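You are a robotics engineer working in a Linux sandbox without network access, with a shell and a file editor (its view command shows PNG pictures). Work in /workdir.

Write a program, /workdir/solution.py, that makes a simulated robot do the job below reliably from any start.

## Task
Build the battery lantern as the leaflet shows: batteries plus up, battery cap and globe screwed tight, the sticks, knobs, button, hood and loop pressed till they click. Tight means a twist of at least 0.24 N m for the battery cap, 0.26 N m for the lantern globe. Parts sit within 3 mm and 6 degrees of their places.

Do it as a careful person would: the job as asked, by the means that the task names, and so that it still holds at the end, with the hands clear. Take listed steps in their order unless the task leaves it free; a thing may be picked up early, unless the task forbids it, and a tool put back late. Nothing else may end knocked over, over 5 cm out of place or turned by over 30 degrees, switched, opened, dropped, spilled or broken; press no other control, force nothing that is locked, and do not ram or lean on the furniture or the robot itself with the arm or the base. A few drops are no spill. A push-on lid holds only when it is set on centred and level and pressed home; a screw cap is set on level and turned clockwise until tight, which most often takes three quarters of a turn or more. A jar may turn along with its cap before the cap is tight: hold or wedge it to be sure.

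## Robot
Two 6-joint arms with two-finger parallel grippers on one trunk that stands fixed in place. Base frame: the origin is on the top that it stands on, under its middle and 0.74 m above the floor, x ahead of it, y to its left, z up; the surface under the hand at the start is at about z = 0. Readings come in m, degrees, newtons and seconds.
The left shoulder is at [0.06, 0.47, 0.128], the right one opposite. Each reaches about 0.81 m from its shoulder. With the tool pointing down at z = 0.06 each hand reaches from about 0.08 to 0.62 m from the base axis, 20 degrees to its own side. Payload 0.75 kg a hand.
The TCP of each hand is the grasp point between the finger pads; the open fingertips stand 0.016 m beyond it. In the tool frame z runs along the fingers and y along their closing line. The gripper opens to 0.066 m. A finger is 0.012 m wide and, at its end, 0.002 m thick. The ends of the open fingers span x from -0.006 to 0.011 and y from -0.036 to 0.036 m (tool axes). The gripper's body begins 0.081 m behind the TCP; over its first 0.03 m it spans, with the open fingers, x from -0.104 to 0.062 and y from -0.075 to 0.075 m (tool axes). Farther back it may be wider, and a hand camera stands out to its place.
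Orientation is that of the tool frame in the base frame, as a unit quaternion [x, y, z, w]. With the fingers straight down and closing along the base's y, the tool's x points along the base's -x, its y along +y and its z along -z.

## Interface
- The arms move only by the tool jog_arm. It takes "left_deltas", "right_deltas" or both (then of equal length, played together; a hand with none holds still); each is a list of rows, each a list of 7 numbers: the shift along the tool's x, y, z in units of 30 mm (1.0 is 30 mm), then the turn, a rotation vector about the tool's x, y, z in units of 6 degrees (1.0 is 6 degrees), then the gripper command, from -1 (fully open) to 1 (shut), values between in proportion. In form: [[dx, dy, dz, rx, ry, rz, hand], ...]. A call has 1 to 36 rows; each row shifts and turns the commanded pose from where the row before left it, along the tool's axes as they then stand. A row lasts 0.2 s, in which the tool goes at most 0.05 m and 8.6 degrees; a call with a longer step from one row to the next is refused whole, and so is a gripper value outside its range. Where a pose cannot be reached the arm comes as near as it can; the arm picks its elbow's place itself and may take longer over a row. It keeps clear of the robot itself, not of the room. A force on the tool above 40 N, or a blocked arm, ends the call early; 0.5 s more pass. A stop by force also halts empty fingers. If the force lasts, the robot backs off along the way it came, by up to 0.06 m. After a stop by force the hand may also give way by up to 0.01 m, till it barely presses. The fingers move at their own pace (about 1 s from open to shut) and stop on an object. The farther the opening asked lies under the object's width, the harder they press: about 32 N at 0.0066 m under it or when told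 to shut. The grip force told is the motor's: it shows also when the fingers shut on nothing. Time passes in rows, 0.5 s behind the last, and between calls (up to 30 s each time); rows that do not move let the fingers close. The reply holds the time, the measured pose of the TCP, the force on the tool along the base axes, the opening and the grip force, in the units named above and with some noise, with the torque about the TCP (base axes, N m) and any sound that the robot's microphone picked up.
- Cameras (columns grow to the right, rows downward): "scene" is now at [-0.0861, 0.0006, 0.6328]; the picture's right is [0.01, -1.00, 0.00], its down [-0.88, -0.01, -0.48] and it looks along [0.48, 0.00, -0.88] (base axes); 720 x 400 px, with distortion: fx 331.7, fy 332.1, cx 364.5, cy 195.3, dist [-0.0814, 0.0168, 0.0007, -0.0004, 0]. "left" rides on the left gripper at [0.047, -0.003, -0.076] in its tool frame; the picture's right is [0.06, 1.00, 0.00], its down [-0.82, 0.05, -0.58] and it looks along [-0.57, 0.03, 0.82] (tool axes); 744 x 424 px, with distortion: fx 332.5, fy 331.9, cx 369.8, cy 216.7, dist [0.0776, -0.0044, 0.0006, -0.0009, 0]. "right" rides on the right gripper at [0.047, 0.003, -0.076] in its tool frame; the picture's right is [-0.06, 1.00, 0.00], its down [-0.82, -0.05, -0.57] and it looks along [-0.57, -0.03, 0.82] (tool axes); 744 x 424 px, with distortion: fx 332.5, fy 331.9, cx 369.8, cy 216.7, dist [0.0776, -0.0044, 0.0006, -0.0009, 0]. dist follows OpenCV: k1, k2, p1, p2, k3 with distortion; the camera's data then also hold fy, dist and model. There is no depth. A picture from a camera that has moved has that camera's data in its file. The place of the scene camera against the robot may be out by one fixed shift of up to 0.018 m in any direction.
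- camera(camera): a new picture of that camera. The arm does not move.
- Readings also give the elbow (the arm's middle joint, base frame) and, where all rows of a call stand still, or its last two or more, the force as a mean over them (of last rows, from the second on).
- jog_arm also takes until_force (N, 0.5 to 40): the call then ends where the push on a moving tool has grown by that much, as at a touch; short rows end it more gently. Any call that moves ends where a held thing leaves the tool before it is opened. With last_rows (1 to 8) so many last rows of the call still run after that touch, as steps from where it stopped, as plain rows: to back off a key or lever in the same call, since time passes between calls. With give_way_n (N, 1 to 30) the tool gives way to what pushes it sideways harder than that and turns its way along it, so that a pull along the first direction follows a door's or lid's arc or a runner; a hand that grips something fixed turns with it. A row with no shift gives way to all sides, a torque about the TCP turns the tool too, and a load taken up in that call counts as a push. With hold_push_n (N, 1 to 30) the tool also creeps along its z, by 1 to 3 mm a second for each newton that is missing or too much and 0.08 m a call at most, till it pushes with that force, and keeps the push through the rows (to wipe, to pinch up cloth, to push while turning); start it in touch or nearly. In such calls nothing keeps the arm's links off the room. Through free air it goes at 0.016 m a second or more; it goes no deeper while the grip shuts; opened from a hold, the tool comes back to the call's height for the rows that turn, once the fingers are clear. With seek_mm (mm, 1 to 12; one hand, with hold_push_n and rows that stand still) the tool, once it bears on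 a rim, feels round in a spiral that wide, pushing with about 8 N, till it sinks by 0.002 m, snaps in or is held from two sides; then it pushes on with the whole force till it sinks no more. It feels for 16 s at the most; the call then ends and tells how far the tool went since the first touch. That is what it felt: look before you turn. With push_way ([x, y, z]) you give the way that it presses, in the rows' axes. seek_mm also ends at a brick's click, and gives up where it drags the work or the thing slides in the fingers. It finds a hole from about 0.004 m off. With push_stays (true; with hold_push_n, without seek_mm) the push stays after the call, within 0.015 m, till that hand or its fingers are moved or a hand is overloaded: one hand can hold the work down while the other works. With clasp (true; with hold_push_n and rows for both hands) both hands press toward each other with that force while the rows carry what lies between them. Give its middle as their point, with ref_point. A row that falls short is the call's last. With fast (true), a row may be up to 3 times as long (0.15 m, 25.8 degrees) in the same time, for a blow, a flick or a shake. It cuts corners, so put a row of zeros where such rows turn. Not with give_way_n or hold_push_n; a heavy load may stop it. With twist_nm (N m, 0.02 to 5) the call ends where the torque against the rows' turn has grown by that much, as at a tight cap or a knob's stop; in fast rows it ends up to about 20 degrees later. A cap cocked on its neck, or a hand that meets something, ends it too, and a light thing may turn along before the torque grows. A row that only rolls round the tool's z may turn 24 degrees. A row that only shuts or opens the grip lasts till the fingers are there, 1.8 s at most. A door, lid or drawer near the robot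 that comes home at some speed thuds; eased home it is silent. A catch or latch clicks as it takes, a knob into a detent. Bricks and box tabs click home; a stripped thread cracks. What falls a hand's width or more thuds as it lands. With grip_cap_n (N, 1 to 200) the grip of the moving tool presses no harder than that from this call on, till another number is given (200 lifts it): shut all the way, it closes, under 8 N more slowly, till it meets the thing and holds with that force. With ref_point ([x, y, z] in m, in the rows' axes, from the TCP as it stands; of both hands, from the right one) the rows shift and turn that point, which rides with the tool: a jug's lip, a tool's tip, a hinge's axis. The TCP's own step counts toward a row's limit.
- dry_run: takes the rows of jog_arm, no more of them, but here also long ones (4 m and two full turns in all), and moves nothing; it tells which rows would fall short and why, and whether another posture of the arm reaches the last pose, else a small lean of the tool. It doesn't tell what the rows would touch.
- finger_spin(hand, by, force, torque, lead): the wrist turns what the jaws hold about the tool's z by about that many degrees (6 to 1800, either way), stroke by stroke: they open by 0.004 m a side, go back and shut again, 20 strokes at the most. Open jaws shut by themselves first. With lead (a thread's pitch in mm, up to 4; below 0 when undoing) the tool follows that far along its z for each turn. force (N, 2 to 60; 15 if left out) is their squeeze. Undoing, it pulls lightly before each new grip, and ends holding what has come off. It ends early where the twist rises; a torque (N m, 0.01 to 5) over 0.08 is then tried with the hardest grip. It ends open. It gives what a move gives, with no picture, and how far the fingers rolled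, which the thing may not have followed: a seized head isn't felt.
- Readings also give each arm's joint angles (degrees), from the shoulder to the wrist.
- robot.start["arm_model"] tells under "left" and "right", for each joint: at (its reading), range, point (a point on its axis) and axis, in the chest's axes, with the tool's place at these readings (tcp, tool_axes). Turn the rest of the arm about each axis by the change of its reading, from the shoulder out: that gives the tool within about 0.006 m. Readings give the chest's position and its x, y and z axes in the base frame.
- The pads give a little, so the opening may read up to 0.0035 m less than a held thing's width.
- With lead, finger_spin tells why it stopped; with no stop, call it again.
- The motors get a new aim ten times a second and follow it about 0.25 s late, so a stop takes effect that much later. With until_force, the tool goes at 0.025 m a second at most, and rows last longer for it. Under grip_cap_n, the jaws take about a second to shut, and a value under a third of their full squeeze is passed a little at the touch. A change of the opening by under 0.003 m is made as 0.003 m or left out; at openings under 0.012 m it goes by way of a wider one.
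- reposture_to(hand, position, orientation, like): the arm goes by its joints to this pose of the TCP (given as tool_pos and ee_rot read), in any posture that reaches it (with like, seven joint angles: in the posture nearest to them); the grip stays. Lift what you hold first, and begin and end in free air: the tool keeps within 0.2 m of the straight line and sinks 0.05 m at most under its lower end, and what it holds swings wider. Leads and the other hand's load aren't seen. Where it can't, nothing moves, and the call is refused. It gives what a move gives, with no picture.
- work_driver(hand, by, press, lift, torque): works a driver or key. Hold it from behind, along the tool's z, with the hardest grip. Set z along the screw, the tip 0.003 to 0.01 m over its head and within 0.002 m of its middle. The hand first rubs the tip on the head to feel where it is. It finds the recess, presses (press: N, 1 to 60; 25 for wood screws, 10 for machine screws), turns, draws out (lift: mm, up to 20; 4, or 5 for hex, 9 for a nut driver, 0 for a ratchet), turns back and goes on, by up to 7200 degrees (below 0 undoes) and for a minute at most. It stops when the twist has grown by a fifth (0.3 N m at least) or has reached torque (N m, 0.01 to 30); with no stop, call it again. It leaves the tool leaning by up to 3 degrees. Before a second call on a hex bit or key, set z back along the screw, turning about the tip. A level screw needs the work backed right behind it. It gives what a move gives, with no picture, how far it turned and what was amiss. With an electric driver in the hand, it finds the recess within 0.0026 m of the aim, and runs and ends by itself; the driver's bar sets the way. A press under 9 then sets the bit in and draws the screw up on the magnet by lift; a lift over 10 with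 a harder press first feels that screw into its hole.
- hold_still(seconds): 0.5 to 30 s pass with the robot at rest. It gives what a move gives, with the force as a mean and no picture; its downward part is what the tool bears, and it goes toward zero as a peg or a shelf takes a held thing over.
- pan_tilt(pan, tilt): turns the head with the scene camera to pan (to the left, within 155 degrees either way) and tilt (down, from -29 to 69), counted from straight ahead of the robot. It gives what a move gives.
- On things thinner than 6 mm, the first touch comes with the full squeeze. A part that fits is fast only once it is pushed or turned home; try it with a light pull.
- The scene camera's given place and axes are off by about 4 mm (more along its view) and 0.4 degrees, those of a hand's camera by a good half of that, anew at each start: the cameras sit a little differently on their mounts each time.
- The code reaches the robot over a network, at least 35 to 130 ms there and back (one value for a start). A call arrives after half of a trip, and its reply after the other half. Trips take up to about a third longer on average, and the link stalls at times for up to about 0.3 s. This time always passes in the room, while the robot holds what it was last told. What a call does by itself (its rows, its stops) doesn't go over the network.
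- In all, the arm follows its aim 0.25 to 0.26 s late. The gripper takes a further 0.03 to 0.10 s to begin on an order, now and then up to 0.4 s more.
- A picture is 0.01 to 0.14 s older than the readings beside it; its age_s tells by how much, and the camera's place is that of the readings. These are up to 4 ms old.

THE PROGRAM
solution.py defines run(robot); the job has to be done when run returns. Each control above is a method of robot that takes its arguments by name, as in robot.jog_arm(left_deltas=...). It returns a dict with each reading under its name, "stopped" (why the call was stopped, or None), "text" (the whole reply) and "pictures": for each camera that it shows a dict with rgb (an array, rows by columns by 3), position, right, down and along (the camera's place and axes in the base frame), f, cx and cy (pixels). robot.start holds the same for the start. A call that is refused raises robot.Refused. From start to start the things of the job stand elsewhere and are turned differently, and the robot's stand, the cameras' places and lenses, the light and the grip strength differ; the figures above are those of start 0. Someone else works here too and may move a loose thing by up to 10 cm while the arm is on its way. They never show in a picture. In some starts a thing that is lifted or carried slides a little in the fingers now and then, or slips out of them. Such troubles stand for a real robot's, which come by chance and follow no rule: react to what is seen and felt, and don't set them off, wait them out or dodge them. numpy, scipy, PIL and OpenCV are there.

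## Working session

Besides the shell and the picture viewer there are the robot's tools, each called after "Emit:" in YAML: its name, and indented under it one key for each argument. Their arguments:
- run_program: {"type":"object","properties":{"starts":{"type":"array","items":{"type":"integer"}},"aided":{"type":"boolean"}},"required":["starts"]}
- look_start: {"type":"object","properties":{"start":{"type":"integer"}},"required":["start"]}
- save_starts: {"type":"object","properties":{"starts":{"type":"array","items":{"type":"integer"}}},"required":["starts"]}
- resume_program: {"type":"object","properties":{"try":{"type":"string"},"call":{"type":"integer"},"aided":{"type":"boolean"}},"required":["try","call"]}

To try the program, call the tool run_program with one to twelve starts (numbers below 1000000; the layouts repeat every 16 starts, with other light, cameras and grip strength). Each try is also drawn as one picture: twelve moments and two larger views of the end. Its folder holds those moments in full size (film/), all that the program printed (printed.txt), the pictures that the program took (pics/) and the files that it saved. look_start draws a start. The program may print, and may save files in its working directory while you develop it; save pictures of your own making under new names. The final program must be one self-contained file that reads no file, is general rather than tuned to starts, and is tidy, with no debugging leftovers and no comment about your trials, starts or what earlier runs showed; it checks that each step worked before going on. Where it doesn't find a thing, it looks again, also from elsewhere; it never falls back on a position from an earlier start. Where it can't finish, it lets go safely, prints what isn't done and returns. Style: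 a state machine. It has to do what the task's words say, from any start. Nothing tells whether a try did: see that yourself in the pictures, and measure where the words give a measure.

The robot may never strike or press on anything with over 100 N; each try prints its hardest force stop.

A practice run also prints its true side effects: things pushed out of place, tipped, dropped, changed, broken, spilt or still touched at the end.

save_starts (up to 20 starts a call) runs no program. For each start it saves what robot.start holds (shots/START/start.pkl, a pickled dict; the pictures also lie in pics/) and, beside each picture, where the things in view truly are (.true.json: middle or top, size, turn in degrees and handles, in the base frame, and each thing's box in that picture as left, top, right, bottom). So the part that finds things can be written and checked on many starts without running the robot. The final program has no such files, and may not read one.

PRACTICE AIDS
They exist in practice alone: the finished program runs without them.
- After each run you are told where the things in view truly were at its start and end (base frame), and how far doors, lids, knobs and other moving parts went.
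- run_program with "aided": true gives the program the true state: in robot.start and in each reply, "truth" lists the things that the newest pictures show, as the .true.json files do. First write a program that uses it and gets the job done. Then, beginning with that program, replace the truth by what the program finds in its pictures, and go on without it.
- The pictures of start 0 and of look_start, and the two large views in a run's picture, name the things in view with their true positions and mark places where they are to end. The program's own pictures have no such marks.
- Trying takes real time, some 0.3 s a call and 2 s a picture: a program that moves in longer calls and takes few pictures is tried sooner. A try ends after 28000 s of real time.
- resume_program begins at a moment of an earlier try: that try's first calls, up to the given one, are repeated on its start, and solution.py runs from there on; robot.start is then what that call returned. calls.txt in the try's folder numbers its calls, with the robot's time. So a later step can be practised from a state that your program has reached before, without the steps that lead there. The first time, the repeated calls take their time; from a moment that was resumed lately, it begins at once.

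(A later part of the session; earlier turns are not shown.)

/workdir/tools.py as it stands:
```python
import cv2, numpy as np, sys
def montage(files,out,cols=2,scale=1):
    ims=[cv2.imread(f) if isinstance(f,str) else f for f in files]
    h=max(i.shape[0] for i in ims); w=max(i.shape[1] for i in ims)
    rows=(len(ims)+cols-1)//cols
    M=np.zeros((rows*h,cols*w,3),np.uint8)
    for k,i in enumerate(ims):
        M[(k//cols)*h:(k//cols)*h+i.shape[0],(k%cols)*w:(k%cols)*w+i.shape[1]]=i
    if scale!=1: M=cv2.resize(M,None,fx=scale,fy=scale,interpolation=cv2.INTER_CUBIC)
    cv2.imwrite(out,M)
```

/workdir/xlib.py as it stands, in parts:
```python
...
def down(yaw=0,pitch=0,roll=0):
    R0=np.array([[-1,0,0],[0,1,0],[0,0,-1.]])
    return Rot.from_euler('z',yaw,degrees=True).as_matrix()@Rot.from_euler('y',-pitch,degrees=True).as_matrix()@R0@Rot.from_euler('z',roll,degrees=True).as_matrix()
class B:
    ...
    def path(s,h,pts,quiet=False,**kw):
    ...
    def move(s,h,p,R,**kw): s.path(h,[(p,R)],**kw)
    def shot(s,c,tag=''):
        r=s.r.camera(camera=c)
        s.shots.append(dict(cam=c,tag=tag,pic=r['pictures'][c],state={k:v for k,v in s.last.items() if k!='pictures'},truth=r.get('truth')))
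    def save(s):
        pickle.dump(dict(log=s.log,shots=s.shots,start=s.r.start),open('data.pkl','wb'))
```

```bash
cd /workdir; cat > kin.py <<'E'
import numpy as np
from scipy.spatial.transform import Rotation as Rot
J=[0,1,3,4,5,6]
def rodr(a,t):
    K=np.array([[0,-a[2],a[1]],[a[2],0,-a[0]],[-a[1],a[0],0]]); return np.eye(3)+np.sin(t)*K+(1-np.cos(t))*K@K
class Kin:
    def __init__(s,start,h):
        m=start['arm_model'][h]; c=np.array(start['chest position'])
        s.q0=np.radians(np.array(m['at'])[J]); s.pt=np.array(m['point'])[J]+c; s.ax=np.array(m['axis'])[J]
        s.ax/=np.linalg.norm(s.ax,axis=1)[:,None]; s.tcp=np.array(m['tcp'])+c
        u,_,vt=np.linalg.svd(np.array(m['tool_axes']).T); s.R=u@vt
    def fk(s,q,jac=False):
        R=np.eye(3);t=np.zeros(3);A=[];Pp=[]
        for a,p,d in zip(s.ax,s.pt,q-s.q0):
            A.append(R@a);Pp.append(R@p+t)
            Rj=rodr(a,d); t=R@(p-Rj@p)+t; R=R@Rj
        p=R@s.tcp+t
        if jac:
            A=np.array(A);Pp=np.array(Pp)
            return p,R@s.R,np.vstack([np.cross(A,p-Pp).T,A.T]),Pp,A
        return p,R@s.R
    def ik(s,p,R,q):
        q=np.array(q,float)
        for i in range(50):
            pp,RR,Jm,_,_=s.fk(q,True)
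            e=np.r_[p-pp,Rot.from_matrix(R@RR.T).as_rotvec()]
            if np.linalg.norm(e)<1e-7:break
            q+=np.linalg.solve(Jm.T@Jm+1e-6*np.eye(6),Jm.T@e)
        return q
E
python3 -c "
import pickle,numpy as np
from kin import *
np.set_printoptions(suppress=True,precision=2,linewidth=160)
d=pickle.load(open('runs/004_start0/data.pkl','rb'));K=Kin(d['start'],'right')
for i,(h,p,R,s) in enumerate(d['log'][1:]):
    qr=np.radians(np.array(s['right_joint angles'])[J]); qc=K.ik(p,R,qr)
    pm=np.array(s['right_tool_pos']);Rm=Rot.from_quat(s['right_ee_rot']).as_matrix()
    qm=K.ik(pm,Rm,qr)
    if i<22 or i>55: print(i,np.degrees(qc),np.degrees(qr-qc),np.degrees(qm-qr),(K.fk(qr)[0]-pm)*1000)
"

```

```text
0 [61.84 28.74 75.28  0.03 76.02 41.79] [-0.24 -0.24 -0.78 -0.03  0.48  0.31] [-0.05 -0.05 -0.01 -0.05 -0.05  0.08] [-0.62  0.07 -0.51]
1 [61.63 28.93 74.96  0.03 76.15 41.58] [-0.03 -0.03 -0.46 -0.03  0.25  0.32] [-0.06  0.04 -0.07  0.01  0.1   0.01] [-0.36  0.27 -0.02]
2 [61.42 29.12 74.63  0.03 76.28 41.37] [ 0.18 -0.12 -0.13 -0.03  0.22  0.33] [-0.03 -0.03 -0.05 -0.06  0.04  0.03] [-0.46  0.11 -0.48]
3 [61.22 29.32 74.31  0.03 76.41 41.17] [ 0.38 -0.22  0.09 -0.03  0.09  0.33] [-0.04 -0.02  0.1  -0.04  0.04 -0.01] [-0.17  0.77  0.38]
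4 [61.01 29.51 73.97  0.03 76.55 40.96] [ 0.29 -0.21  0.23 -0.03  0.05  0.34] [-0.02  0.02  0.    0.05  0.07 -0.11] [0.11 0.25 0.18]
5 [60.81 29.71 73.64  0.03 76.68 40.76] [ 0.39 -0.31  0.26 -0.03  0.12  0.34] [-0.08 -0.02  0.1   0.05  0.01 -0.07] [-0.23  0.71  0.36]
6 [61.01 29.51 73.97  0.03 76.55 40.96] [ 0.09 -0.01 -0.17 -0.03  0.25  0.14] [ 0.01 -0.03  0.12  0.05 -0.   -0.08] [0.52 0.35 0.41]
7 [61.22 29.32 74.31  0.03 76.41 41.17] [-0.12  0.18 -0.51 -0.03  0.29 -0.07] [ 0.04  0.    0.06 -0.04  0.06 -0.03] [0.39 0.36 0.31]
8 [61.42 29.12 74.63  0.03 76.28 41.37] [-0.32  0.38 -0.73 -0.03  0.32 -0.27] [ 0.04 -0.07  0.08 -0.06 -0.04 -0.02] [ 0.23  0.05 -0.2 ]
9 [61.63 28.93 74.96  0.03 76.15 41.58] [-0.33  0.57 -0.76 -0.03  0.25 -0.18] [-0.07  0.02  0.02  0.05  0.06 -0.14] [-0.22  0.45  0.27]
10 [61.84 28.74 75.28  0.03 76.02 41.79] [-0.44  0.76 -0.98 -0.03  0.38 -0.29] [ 0.   -0.02 -0.    0.05  0.02 -0.07] [ 0.2  -0.06 -0.24]
11 [62.04 28.55 75.6   0.03 75.89 41.99] [-0.34  0.95 -0.9  -0.03  0.31 -0.19] [-0.01  0.01 -0.04 -0.    0.08 -0.07] [-0.02  0.11 -0.16]
12 [62.25 28.36 75.91  0.03 75.76 42.2 ] [-0.45  1.14 -0.81 -0.03  0.34 -0.3 ] [-0.   -0.08  0.12 -0.05 -0.04  0.06] [-0.02  0.43 -0.08]
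13 [62.46 28.17 76.22  0.03 75.64 42.41] [-0.36  1.23 -0.82 -0.03  0.26 -0.21] [-0.03  0.03 -0.05  0.04  0.08 -0.11] [-0.08  0.14  0.05]
14 [62.67 27.99 76.53  0.03 75.52 42.62] [-0.37  1.31 -0.93 -0.03  0.28 -0.22] [-0.04 -0.09  0.07  0.02 -0.08 -0.11] [-0.24  0.15 -0.41]
15 [62.88 27.81 76.83  0.03 75.39 42.83] [-0.38  1.19 -0.73 -0.03  0.31 -0.23] [-0.06 -0.03 -0.01  0.05  0.   -0.13] [-0.29  0.1  -0.28]
16 [62.67 27.99 76.53  0.03 75.52 42.62] [-0.17  0.91 -0.43 -0.03  0.08 -0.02] [-0.05  0.04  0.03  0.05  0.1  -0.13] [0.01 0.58 0.47]
17 [62.46 28.17 76.22  0.03 75.64 42.41] [ 0.04  0.73 -0.12 -0.03  0.06  0.19] [-0.05  0.01  0.06  0.05 -0.   -0.12] [-0.06  0.37  0.37]
18 [62.25 28.36 75.91  0.03 75.76 42.2 ] [ 0.25  0.54  0.19 -0.03  0.14  0.3 ] [-0.04 -0.    0.02 -0.    0.1  -0.  ] [-0.08  0.55  0.08]
19 [62.04 28.55 75.6   0.03 75.89 41.99] [ 0.36  0.35  0.4  -0.03  0.11  0.41] [-0.02 -0.06  0.14  0.07 -0.05 -0.12] [0.23 0.38 0.19]
20 [61.84 28.74 75.28  0.03 76.02 41.79] [ 0.36  0.16  0.02 -0.03  0.28  0.41] [-0.01 -0.05  0.13  0.   -0.13 -0.09] [0.01 0.15 0.22]
21 [61.95 29.09 74.68  0.03 76.26 41.9 ] [ 0.25 -0.19  0.22 -0.03  0.24  0.3 ] [-0.03 -0.04  0.08 -0.02 -0.05 -0.11] [-0.23  0.31  0.04]
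56 [61.84 29.16 76.15  0.03 74.72 41.79] [-0.14 -0.16 -0.45 -0.23  0.08  0.01] [ 0.04 -0.03 -0.01  0.01  0.1  -0.09] [ 0.48  0.08 -0.26]
57 [61.84 29.05 75.94  0.03 75.05 41.79] [-0.14 -0.05 -0.24 -0.23 -0.05  0.01] [ 0.03 -0.04  0.05  0.03  0.02 -0.1 ] [ 0.45  0.07 -0.07]
58 [61.84 28.94 75.72  0.03 75.37 41.79] [-0.04  0.06 -0.02 -0.23 -0.17  0.01] [-0.03 -0.07  0.11 -0.05 -0.12 -0.04] [-0.33  0.26 -0.07]
59 [61.84 28.84 75.5   0.03 75.69 41.79] [-0.04  0.16  0.2  -0.23  0.01  0.01] [-0.04 -0.   -0.01 -0.06  0.   -0.05] [-0.45  0.22 -0.06]
60 [61.84 28.74 75.28  0.03 76.02 41.79] [-0.04  0.26  0.32 -0.23 -0.12  0.01] [-0.04 -0.    0.01 -0.04  0.04 -0.06] [-0.35  0.43  0.04]
61 [60.19 28.78 80.71  0.03 70.55 40.14] [ 0.41  0.22 -1.11 -0.23  0.45  0.56] [-0.04 -0.03  0.03  0.01 -0.03 -0.04] [-0.25  0.14 -0.12]
62 [61.84 28.74 75.28  0.03 76.02 41.79] [ 0.06  0.36  0.02 -0.23 -0.12  0.01] [ 0.02 -0.11  0.02 -0.08  0.02  0.11] [-0.06  0.14 -0.79]
63 [65.85 28.52 70.81  0.03 80.7  45.81] [-0.15  0.58  0.69 -0.23 -0.2  -0.21] [-0.02 -0.12  0.12 -0.   -0.11 -0.07] [-0.1   0.13 -0.44]
64 [61.84 28.74 75.28  0.03 76.02 41.79] [ 0.06  0.16 -0.18 -0.23 -0.02  0.11] [ 0.05  0.05 -0.03 -0.01  0.12  0.13] [0.5  0.1  0.33]
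65 [61.93 31.77 69.63  0.03 78.63 41.89] [-0.03 -0.47  0.77 -0.23 -0.23  0.01] [ 0.02 -0.02 -0.06 -0.    0.13  0.1 ] [ 0.23  0.04 -0.5 ]
66 [61.84 28.74 75.28  0.03 76.02 41.79] [ 0.06  0.46 -0.38 -0.23  0.18  0.21] [ 0.04 -0.12  0.17 -0.08 -0.12  0.04] [ 0.22  0.24 -0.12]
67 [60.28 36.42 67.88  0.03 75.73 40.23] [ 0.42 -0.72  0.72 -0.23  0.57  0.57] [ 0.03 -0.07  0.03 -0.05 -0.01  0.03] [ 0.12 -0.04 -0.48]
68 [61.84 28.74 75.28  0.03 76.02 41.79] [ 0.06 -0.04  0.02 -0.23 -0.02  0.11] [ 0.01  0.    0.04 -0.03 -0.06 -0.01] [ 0.01 -0.02  0.21]
69 [57.95 25.37 78.13  0.03 76.54 37.9 ] [-0.05  1.53 -1.33 -0.23  0.16  0.3 ] [-0.02 -0.09  0.09 -0.08 -0.02  0.12] [-0.19  0.49 -0.31]
70 [61.84 28.74 75.28  0.03 76.02 41.79] [ 0.16  0.26  0.12 -0.23 -0.12  0.11] [-0.07 -0.01  0.    0.11  0.08 -0.03] [-0.1   0.38 -0.05]
71 [64.99 30.84 71.24  0.03 77.95 44.94] [-0.09 -0.64  0.66 -0.23 -0.05 -0.24] [ 0.02 -0.13  0.18 -0.02 -0.06  0.06] [ 0.35  0.46 -0.22]
72 [61.84 28.74 75.28  0.03 76.02 41.79] [ 0.06  0.46 -0.38 -0.23  0.08  0.11] [-0.   -0.01  0.1   0.01  0.02 -0.03] [0.28 0.45 0.38]
```

```bash
cd /workdir; cat >> xlib.py <<'E'
def look_pose(T,R,d,ang=22):
    a=np.radians(ang); c=np.array([0.047,0,-0.076]); v=np.array([-np.sin(a),0,np.cos(a)])
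    return np.array(T)-R@(c+d*v)
def reach(h,p,R):
    w=np.array(p)-0.2*R[:,2]; return np.linalg.norm(w-np.array([0.06,0.47 if h=='left' else -0.47,0.128]))
E
cat xlib.py > solution.py; cat >> solution.py <<'E'
def run(robot):
    b=B(robot)
    F=np.array([0.315,-0.03,0.03])
    b.move('left',[0.25,0.35,0.2],down())
    h='right'
    for yaw,pitch,d,ang in [(0,0,0.15,22),(0,0,0.22,20),(0,-25,0.16,30),(0,20,0.2,22),(45,0,0.16,25),(45,25,0.2,25),(90,0,0.16,25),(90,25,0.2,25),(135,0,0.16,25),(180,0,0.16,25),(135,-20,0.17,25),(90,-20,0.17,25),(45,-20,0.25,22),(0,0,0.16,15),(-45,0,0.16,25),(-80,0,0.17,22),(-45,-20,0.17,22),(0,0,0.28,18)]:
        R=down(yaw,pitch); p=look_pose(F,R,d,ang)
        if reach(h,p,R)>0.595 or p[2]<0.085: print('skip',yaw,pitch,p,reach(h,p,R)); continue
        b.move(h,p,R); b.shot(h,'foot')
    b.move(h,[0.25,-0.1,0.16],down())
    for name,T in [('ring',[0.407,-0.18,0.004]),('hood',[0.329,-0.369,0.019]),('refl',[0.273,-0.155,0.01]),('cap',[0.121,-0.089,0.023]),('globe',[0.189,0.02,0.028])]:
        for yaw,pitch,d in [(40,0,0.14),(70,25,0.15)]:
            R=down(yaw,pitch); p=look_pose(T,R,d,30)
            p[2]=max(p[2],0.08 if name in('cap','globe','refl') else 0.06)
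            if reach(h,p,R)>0.595: print('skip',name); continue
            b.path(h,[(b.cmd[h][0]*[1,1,0]+[0,0,0.12],b.cmd[h][1]),(p*[1,1,0]+[0,0,0.12],R),(p,R)]); b.shot(h,name)
    b.path(h,[(b.cmd[h][0]*[1,1,0]+[0,0,0.14],b.cmd[h][1]),([0.25,-0.35,0.2],down())])
    h='left'
    for yaw,pitch,d,ang in [(0,0,0.16,22),(-45,0,0.16,25),(-60,25,0.2,25),(-90,0,0.17,22),(-60,30,0.26,22)]:
        R=down(yaw,pitch); p=look_pose(F,R,d,ang)
        if reach(h,p,R)>0.595 or p[2]<0.085: print('skip',yaw,pitch,p,reach(h,p,R)); continue
        b.path(h,[(b.cmd[h][0]*[1,1,0]+[0,0,0.13],b.cmd[h][1]),(p*[1,1,0]+[0,0,0.13],R),(p,R)]); b.shot(h,'foot')
    for name,T in [('rack',[0.39,0.22,0.04]),('bat',[0.265,0.136,0.025]),('white',[0.334,0.102,0.008]),('red',[0.344,0.369,0.008]),('black',[0.153,0.135,0.008]),('loop',[0.088,0.31,0.006])]:
        for yaw,pitch,d in [(-10,0,0.125),(-70,20,0.13)]:
            R=down(yaw,pitch); p=look_pose(T,R,d,30)
            p[2]=max(p[2],{'rack':0.105,'bat':0.08,'white':0.08}.get(name,0.04))
            if reach(h,p,R)>0.595: print('skip',name); continue
            b.path(h,[(b.cmd[h][0]*[1,1,0]+[0,0,0.13],b.cmd[h][1]),(p*[1,1,0]+[0,0,0.13],R),(p,R)]); b.shot(h,name)
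    b.save()
E
```

```text
(no output)
```

Emit:
run_program:
  starts: [0]

```text
start 0: the program ran to its end; ended at 107 s after 89 calls; force stops 0; side effects: none; picture: runs/005_start0/film.png
truly, at the start (base frame, m): battery middle [0.265, 0.136, 0.025], turned -92.0 degrees; battery middle [0.117, 0.061, 0.025], turned 13.0 degrees; battery middle [0.287, 0.203, 0.025], turned -106.0 degrees; seal ring middle [0.407, -0.18, 0.004], turned -34.0 degrees; reflector cap middle [0.273, -0.155, 0.01], turned -167.0 degrees; battery cap middle [0.121, -0.089, 0.023], turned -106.0 degrees; led stick middle [0.407, 0.268, 0.044], turned -90.0 degrees; led stick middle [0.407, 0.22, 0.044], turned -90.0 degrees; led stick middle [0.407, 0.172, 0.044], turned -90.0 degrees; lantern globe middle [0.189, 0.02, 0.028], turned -8.0 degrees; lantern hood middle [0.329, -0.369, 0.019], turned 7.0 degrees; carry loop middle [0.088, 0.31, 0.006], turned 2.0 degrees; black knob middle [0.153, 0.135, 0.008], turned 168.0 degrees; red button middle [0.344, 0.369, 0.008], turned -72.0 degrees; white knob middle [0.334, 0.102, 0.008], turned 27.0 degrees; lantern foot middle [0.315, -0.03, 0.03], turned -90.0 degrees
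truly, at the end (base frame, m): battery middle [0.265, 0.136, 0.025], turned -92.0 degrees; battery middle [0.117, 0.061, 0.025], turned 13.0 degrees; battery middle [0.287, 0.203, 0.025], turned -106.0 degrees; seal ring middle [0.407, -0.18, 0.004], turned -34.0 degrees; reflector cap middle [0.273, -0.155, 0.01], turned -167.0 degrees; battery cap middle [0.121, -0.089, 0.023], turned -106.0 degrees; led stick middle [0.407, 0.268, 0.044], turned -90.0 degrees; led stick middle [0.407, 0.22, 0.044], turned -90.0 degrees; led stick middle [0.407, 0.172, 0.044], turned -90.0 degrees; lantern globe middle [0.189, 0.02, 0.028], turned -8.0 degrees; lantern hood middle [0.329, -0.369, 0.019], turned 7.0 degrees; carry loop middle [0.088, 0.31, 0.006], turned 2.0 degrees; black knob middle [0.153, 0.135, 0.008], turned 168.0 degrees; red button middle [0.344, 0.369, 0.008], turned -72.0 degrees; white knob middle [0.334, 0.102, 0.008], turned 27.0 degrees; lantern foot middle [0.315, -0.03, 0.03], turned -90.0 degrees
 ] err mm [3.4 1.4 5.8] deg [ 0.62 -0.53  0.06] F [0.1, 0.9, 1.7] None dt 2.09 t 51.0
move right [0.1714 0.0052 0.08  ] err mm [-1.6  2.9  5.5] deg [ 0.53 -0.78  0.24] F [-0.3, 0.5, 1.0] None dt 2.06 t 53.0
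move right [ 0.1725 -0.0253  0.08  ] err mm [-0.6  3.1  5.4] deg [ 0.44 -0.66  0.01] F [0.4, 0.0, -0.1] None dt 2.03 t 55.0
move right [ 0.25 -0.35  0.2 ] err mm [-2.3  0.5 -2.8] deg [0.57 0.   0.11] F [0.5, 0.2, -0.3] None dt 3.07 t 58.0
move left [ 0.3021 -0.03    0.1023] err mm [1.3 0.7 2.9] deg [ 0.11 -0.46 -0.34] F [0.0, -0.1, 0.3] None dt 3.02 t 61.2
move left [ 0.3004 -0.0154  0.099 ] err mm [ -2.3  -0.8 -10.4] deg [ 1.34 -0.06  0.08] F [0.6, -3.2, -1.0] None dt 2.32 t 63.4
move left [0.2758 0.038  0.1095] err mm [ 1.7  1.5 -2. ] deg [ 0.72 -0.03  0.45] F [0.6, -1.4, 0.0] None dt 2.26 t 65.2
move left [ 0.315  -0.0133  0.1116] err mm [-1.6  0.1  1.8] deg [ 0.41 -0.24  0.16] F [-1.1, 2.2, -1.1] None dt 1.82 t 67.3
move left [0.2519 0.0793 0.1478] err mm [ 3.   2.  -5.1] deg [ 0.8  -0.26  0.25] F [1.3, -2.1, -0.3] None dt 2.16 t 69.5
move left [0.3747 0.2227 0.105 ] err mm [ 1.4 -0.2  6.1] deg [-0.28 -0.55 -0.33] F [0.6, -0.5, 0.7] None dt 2.77 t 72.1
move left [0.3799 0.2477 0.105 ] err mm [-0.  -0.5  5. ] deg [-0.32 -0.15  0.11] F [0.3, -0.1, 0.0] None dt 2.91 t 74.8
move left [0.2497 0.1387 0.08  ] err mm [ 3.1 -0.2  4.5] deg [-0.06 -0.68 -0.21] F [0.6, 0.7, 0.7] None dt 2.79 t 77.6
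move left [0.2549 0.1637 0.08  ] err mm [ 0.8 -0.3  4.9] deg [-0.17 -0.56  0.02] F [0.0, 0.0, 0.3] None dt 3.17 t 80.6
move left [0.3187 0.1047 0.08  ] err mm [ 1.2 -2.2  4.7] deg [-0.16 -0.56 -0.67] F [-0.3, 0.2, 0.5] None dt 2.71 t 83.6
move left [0.3239 0.1297 0.08  ] err mm [-0.3 -0.8  5.6] deg [-0.12 -0.42  0.26] F [0.5, -0.7, 0.1] None dt 3.25 t 86.6
move left [0.3287 0.3717 0.0403] err mm [ 2.6 -2.1  5.7] deg [-0.52 -0.65  0.02] F [-0.2, -0.6, 0.7] None dt 3.34 t 89.8
move left [0.3339 0.3967 0.04  ] err mm [ 0.5 -1.4  3.1] deg [-0.65 -0.63  0.1 ] F [-0.2, -0.2, 0.9] None dt 3.35 t 93.4
move left [0.1377 0.1377 0.0403] err mm [ 3.1 -1.2  2.9] deg [-0.42 -0.88  0.02] F [-0.3, -0.2, 0.6] None dt 3.49 t 97.0
move left [0.1429 0.1627 0.04  ] err mm [ 1.2 -1.9  2.6] deg [-0.02 -0.82 -0.18] F [0.1, -0.4, 1.6] None dt 3.67 t 100.4
move left [0.0727 0.3127 0.04  ] err mm [ 4.2 -1.2 27.3] deg [-0.56 -1.1  -0.33] F [0.5, 0.0, 0.7] None dt 3.27 t 103.8
move left [0.0779 0.3377 0.04  ] err mm [ 2.5  0.9 28.8] deg [-0.53 -0.88 -0.01] F [0.2, 0.3, 0.6] None dt 3.86 t 107.2
```

```bash
cd /workdir; python3 -c "
from tools import *
import pickle
d=pickle.load(open('runs/005_start0/data.pkl','rb'))
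S=d['shots'];print([(i,s['cam'],s['tag']) for i,s in enumerate(S)])
g=lambda i:np.ascontiguousarray(S[i]['pic']['rgb'][::-1,::-1,::-1])
f=[i for i,s in enumerate(S) if s['tag']=='foot']
montage([g(i)[80:,170:570] for i in f[:12]],'tmp/a.png',4,1.2)
f=[i for i,s in enumerate(S) if s['tag']!='foot']
montage([g(i)[110:370,230:510] for i in f[:10]],'tmp/b.png',4,1.75)
montage([g(i)[110:370,230:510] for i in f[10:]],'tmp/c.png',4,1.75)
"
```

```text
[(0, 'right', 'foot'), (1, 'right', 'foot'), (2, 'right', 'foot'), (3, 'right', 'foot'), (4, 'right', 'foot'), (5, 'right', 'foot'), (6, 'right', 'foot'), (7, 'right', 'foot'), (8, 'right', 'foot'), (9, 'right', 'foot'), (10, 'right', 'foot'), (11, 'right', 'foot'), (12, 'right', 'foot'), (13, 'right', 'foot'), (14, 'right', 'foot'), (15, 'right', 'foot'), (16, 'right', 'ring'), (17, 'right', 'ring'), (18, 'right', 'hood'), (19, 'right', 'hood'), (20, 'right', 'refl'), (21, 'right', 'refl'), (22, 'right', 'cap'), (23, 'right', 'cap'), (24, 'right', 'globe'), (25, 'right', 'globe'), (26, 'left', 'foot'), (27, 'left', 'foot'), (28, 'left', 'foot'), (29, 'left', 'foot'), (30, 'left', 'foot'), (31, 'left', 'rack'), (32, 'left', 'rack'), (33, 'left', 'bat'), (34, 'left', 'bat'), (35, 'left', 'white'), (36, 'left', 'white'), (37, 'left', 'red'), (38, 'left', 'red'), (39, 'left', 'black'), (40, 'left', 'black'), (41, 'left', 'loop'), (42, 'left', 'loop')]
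```

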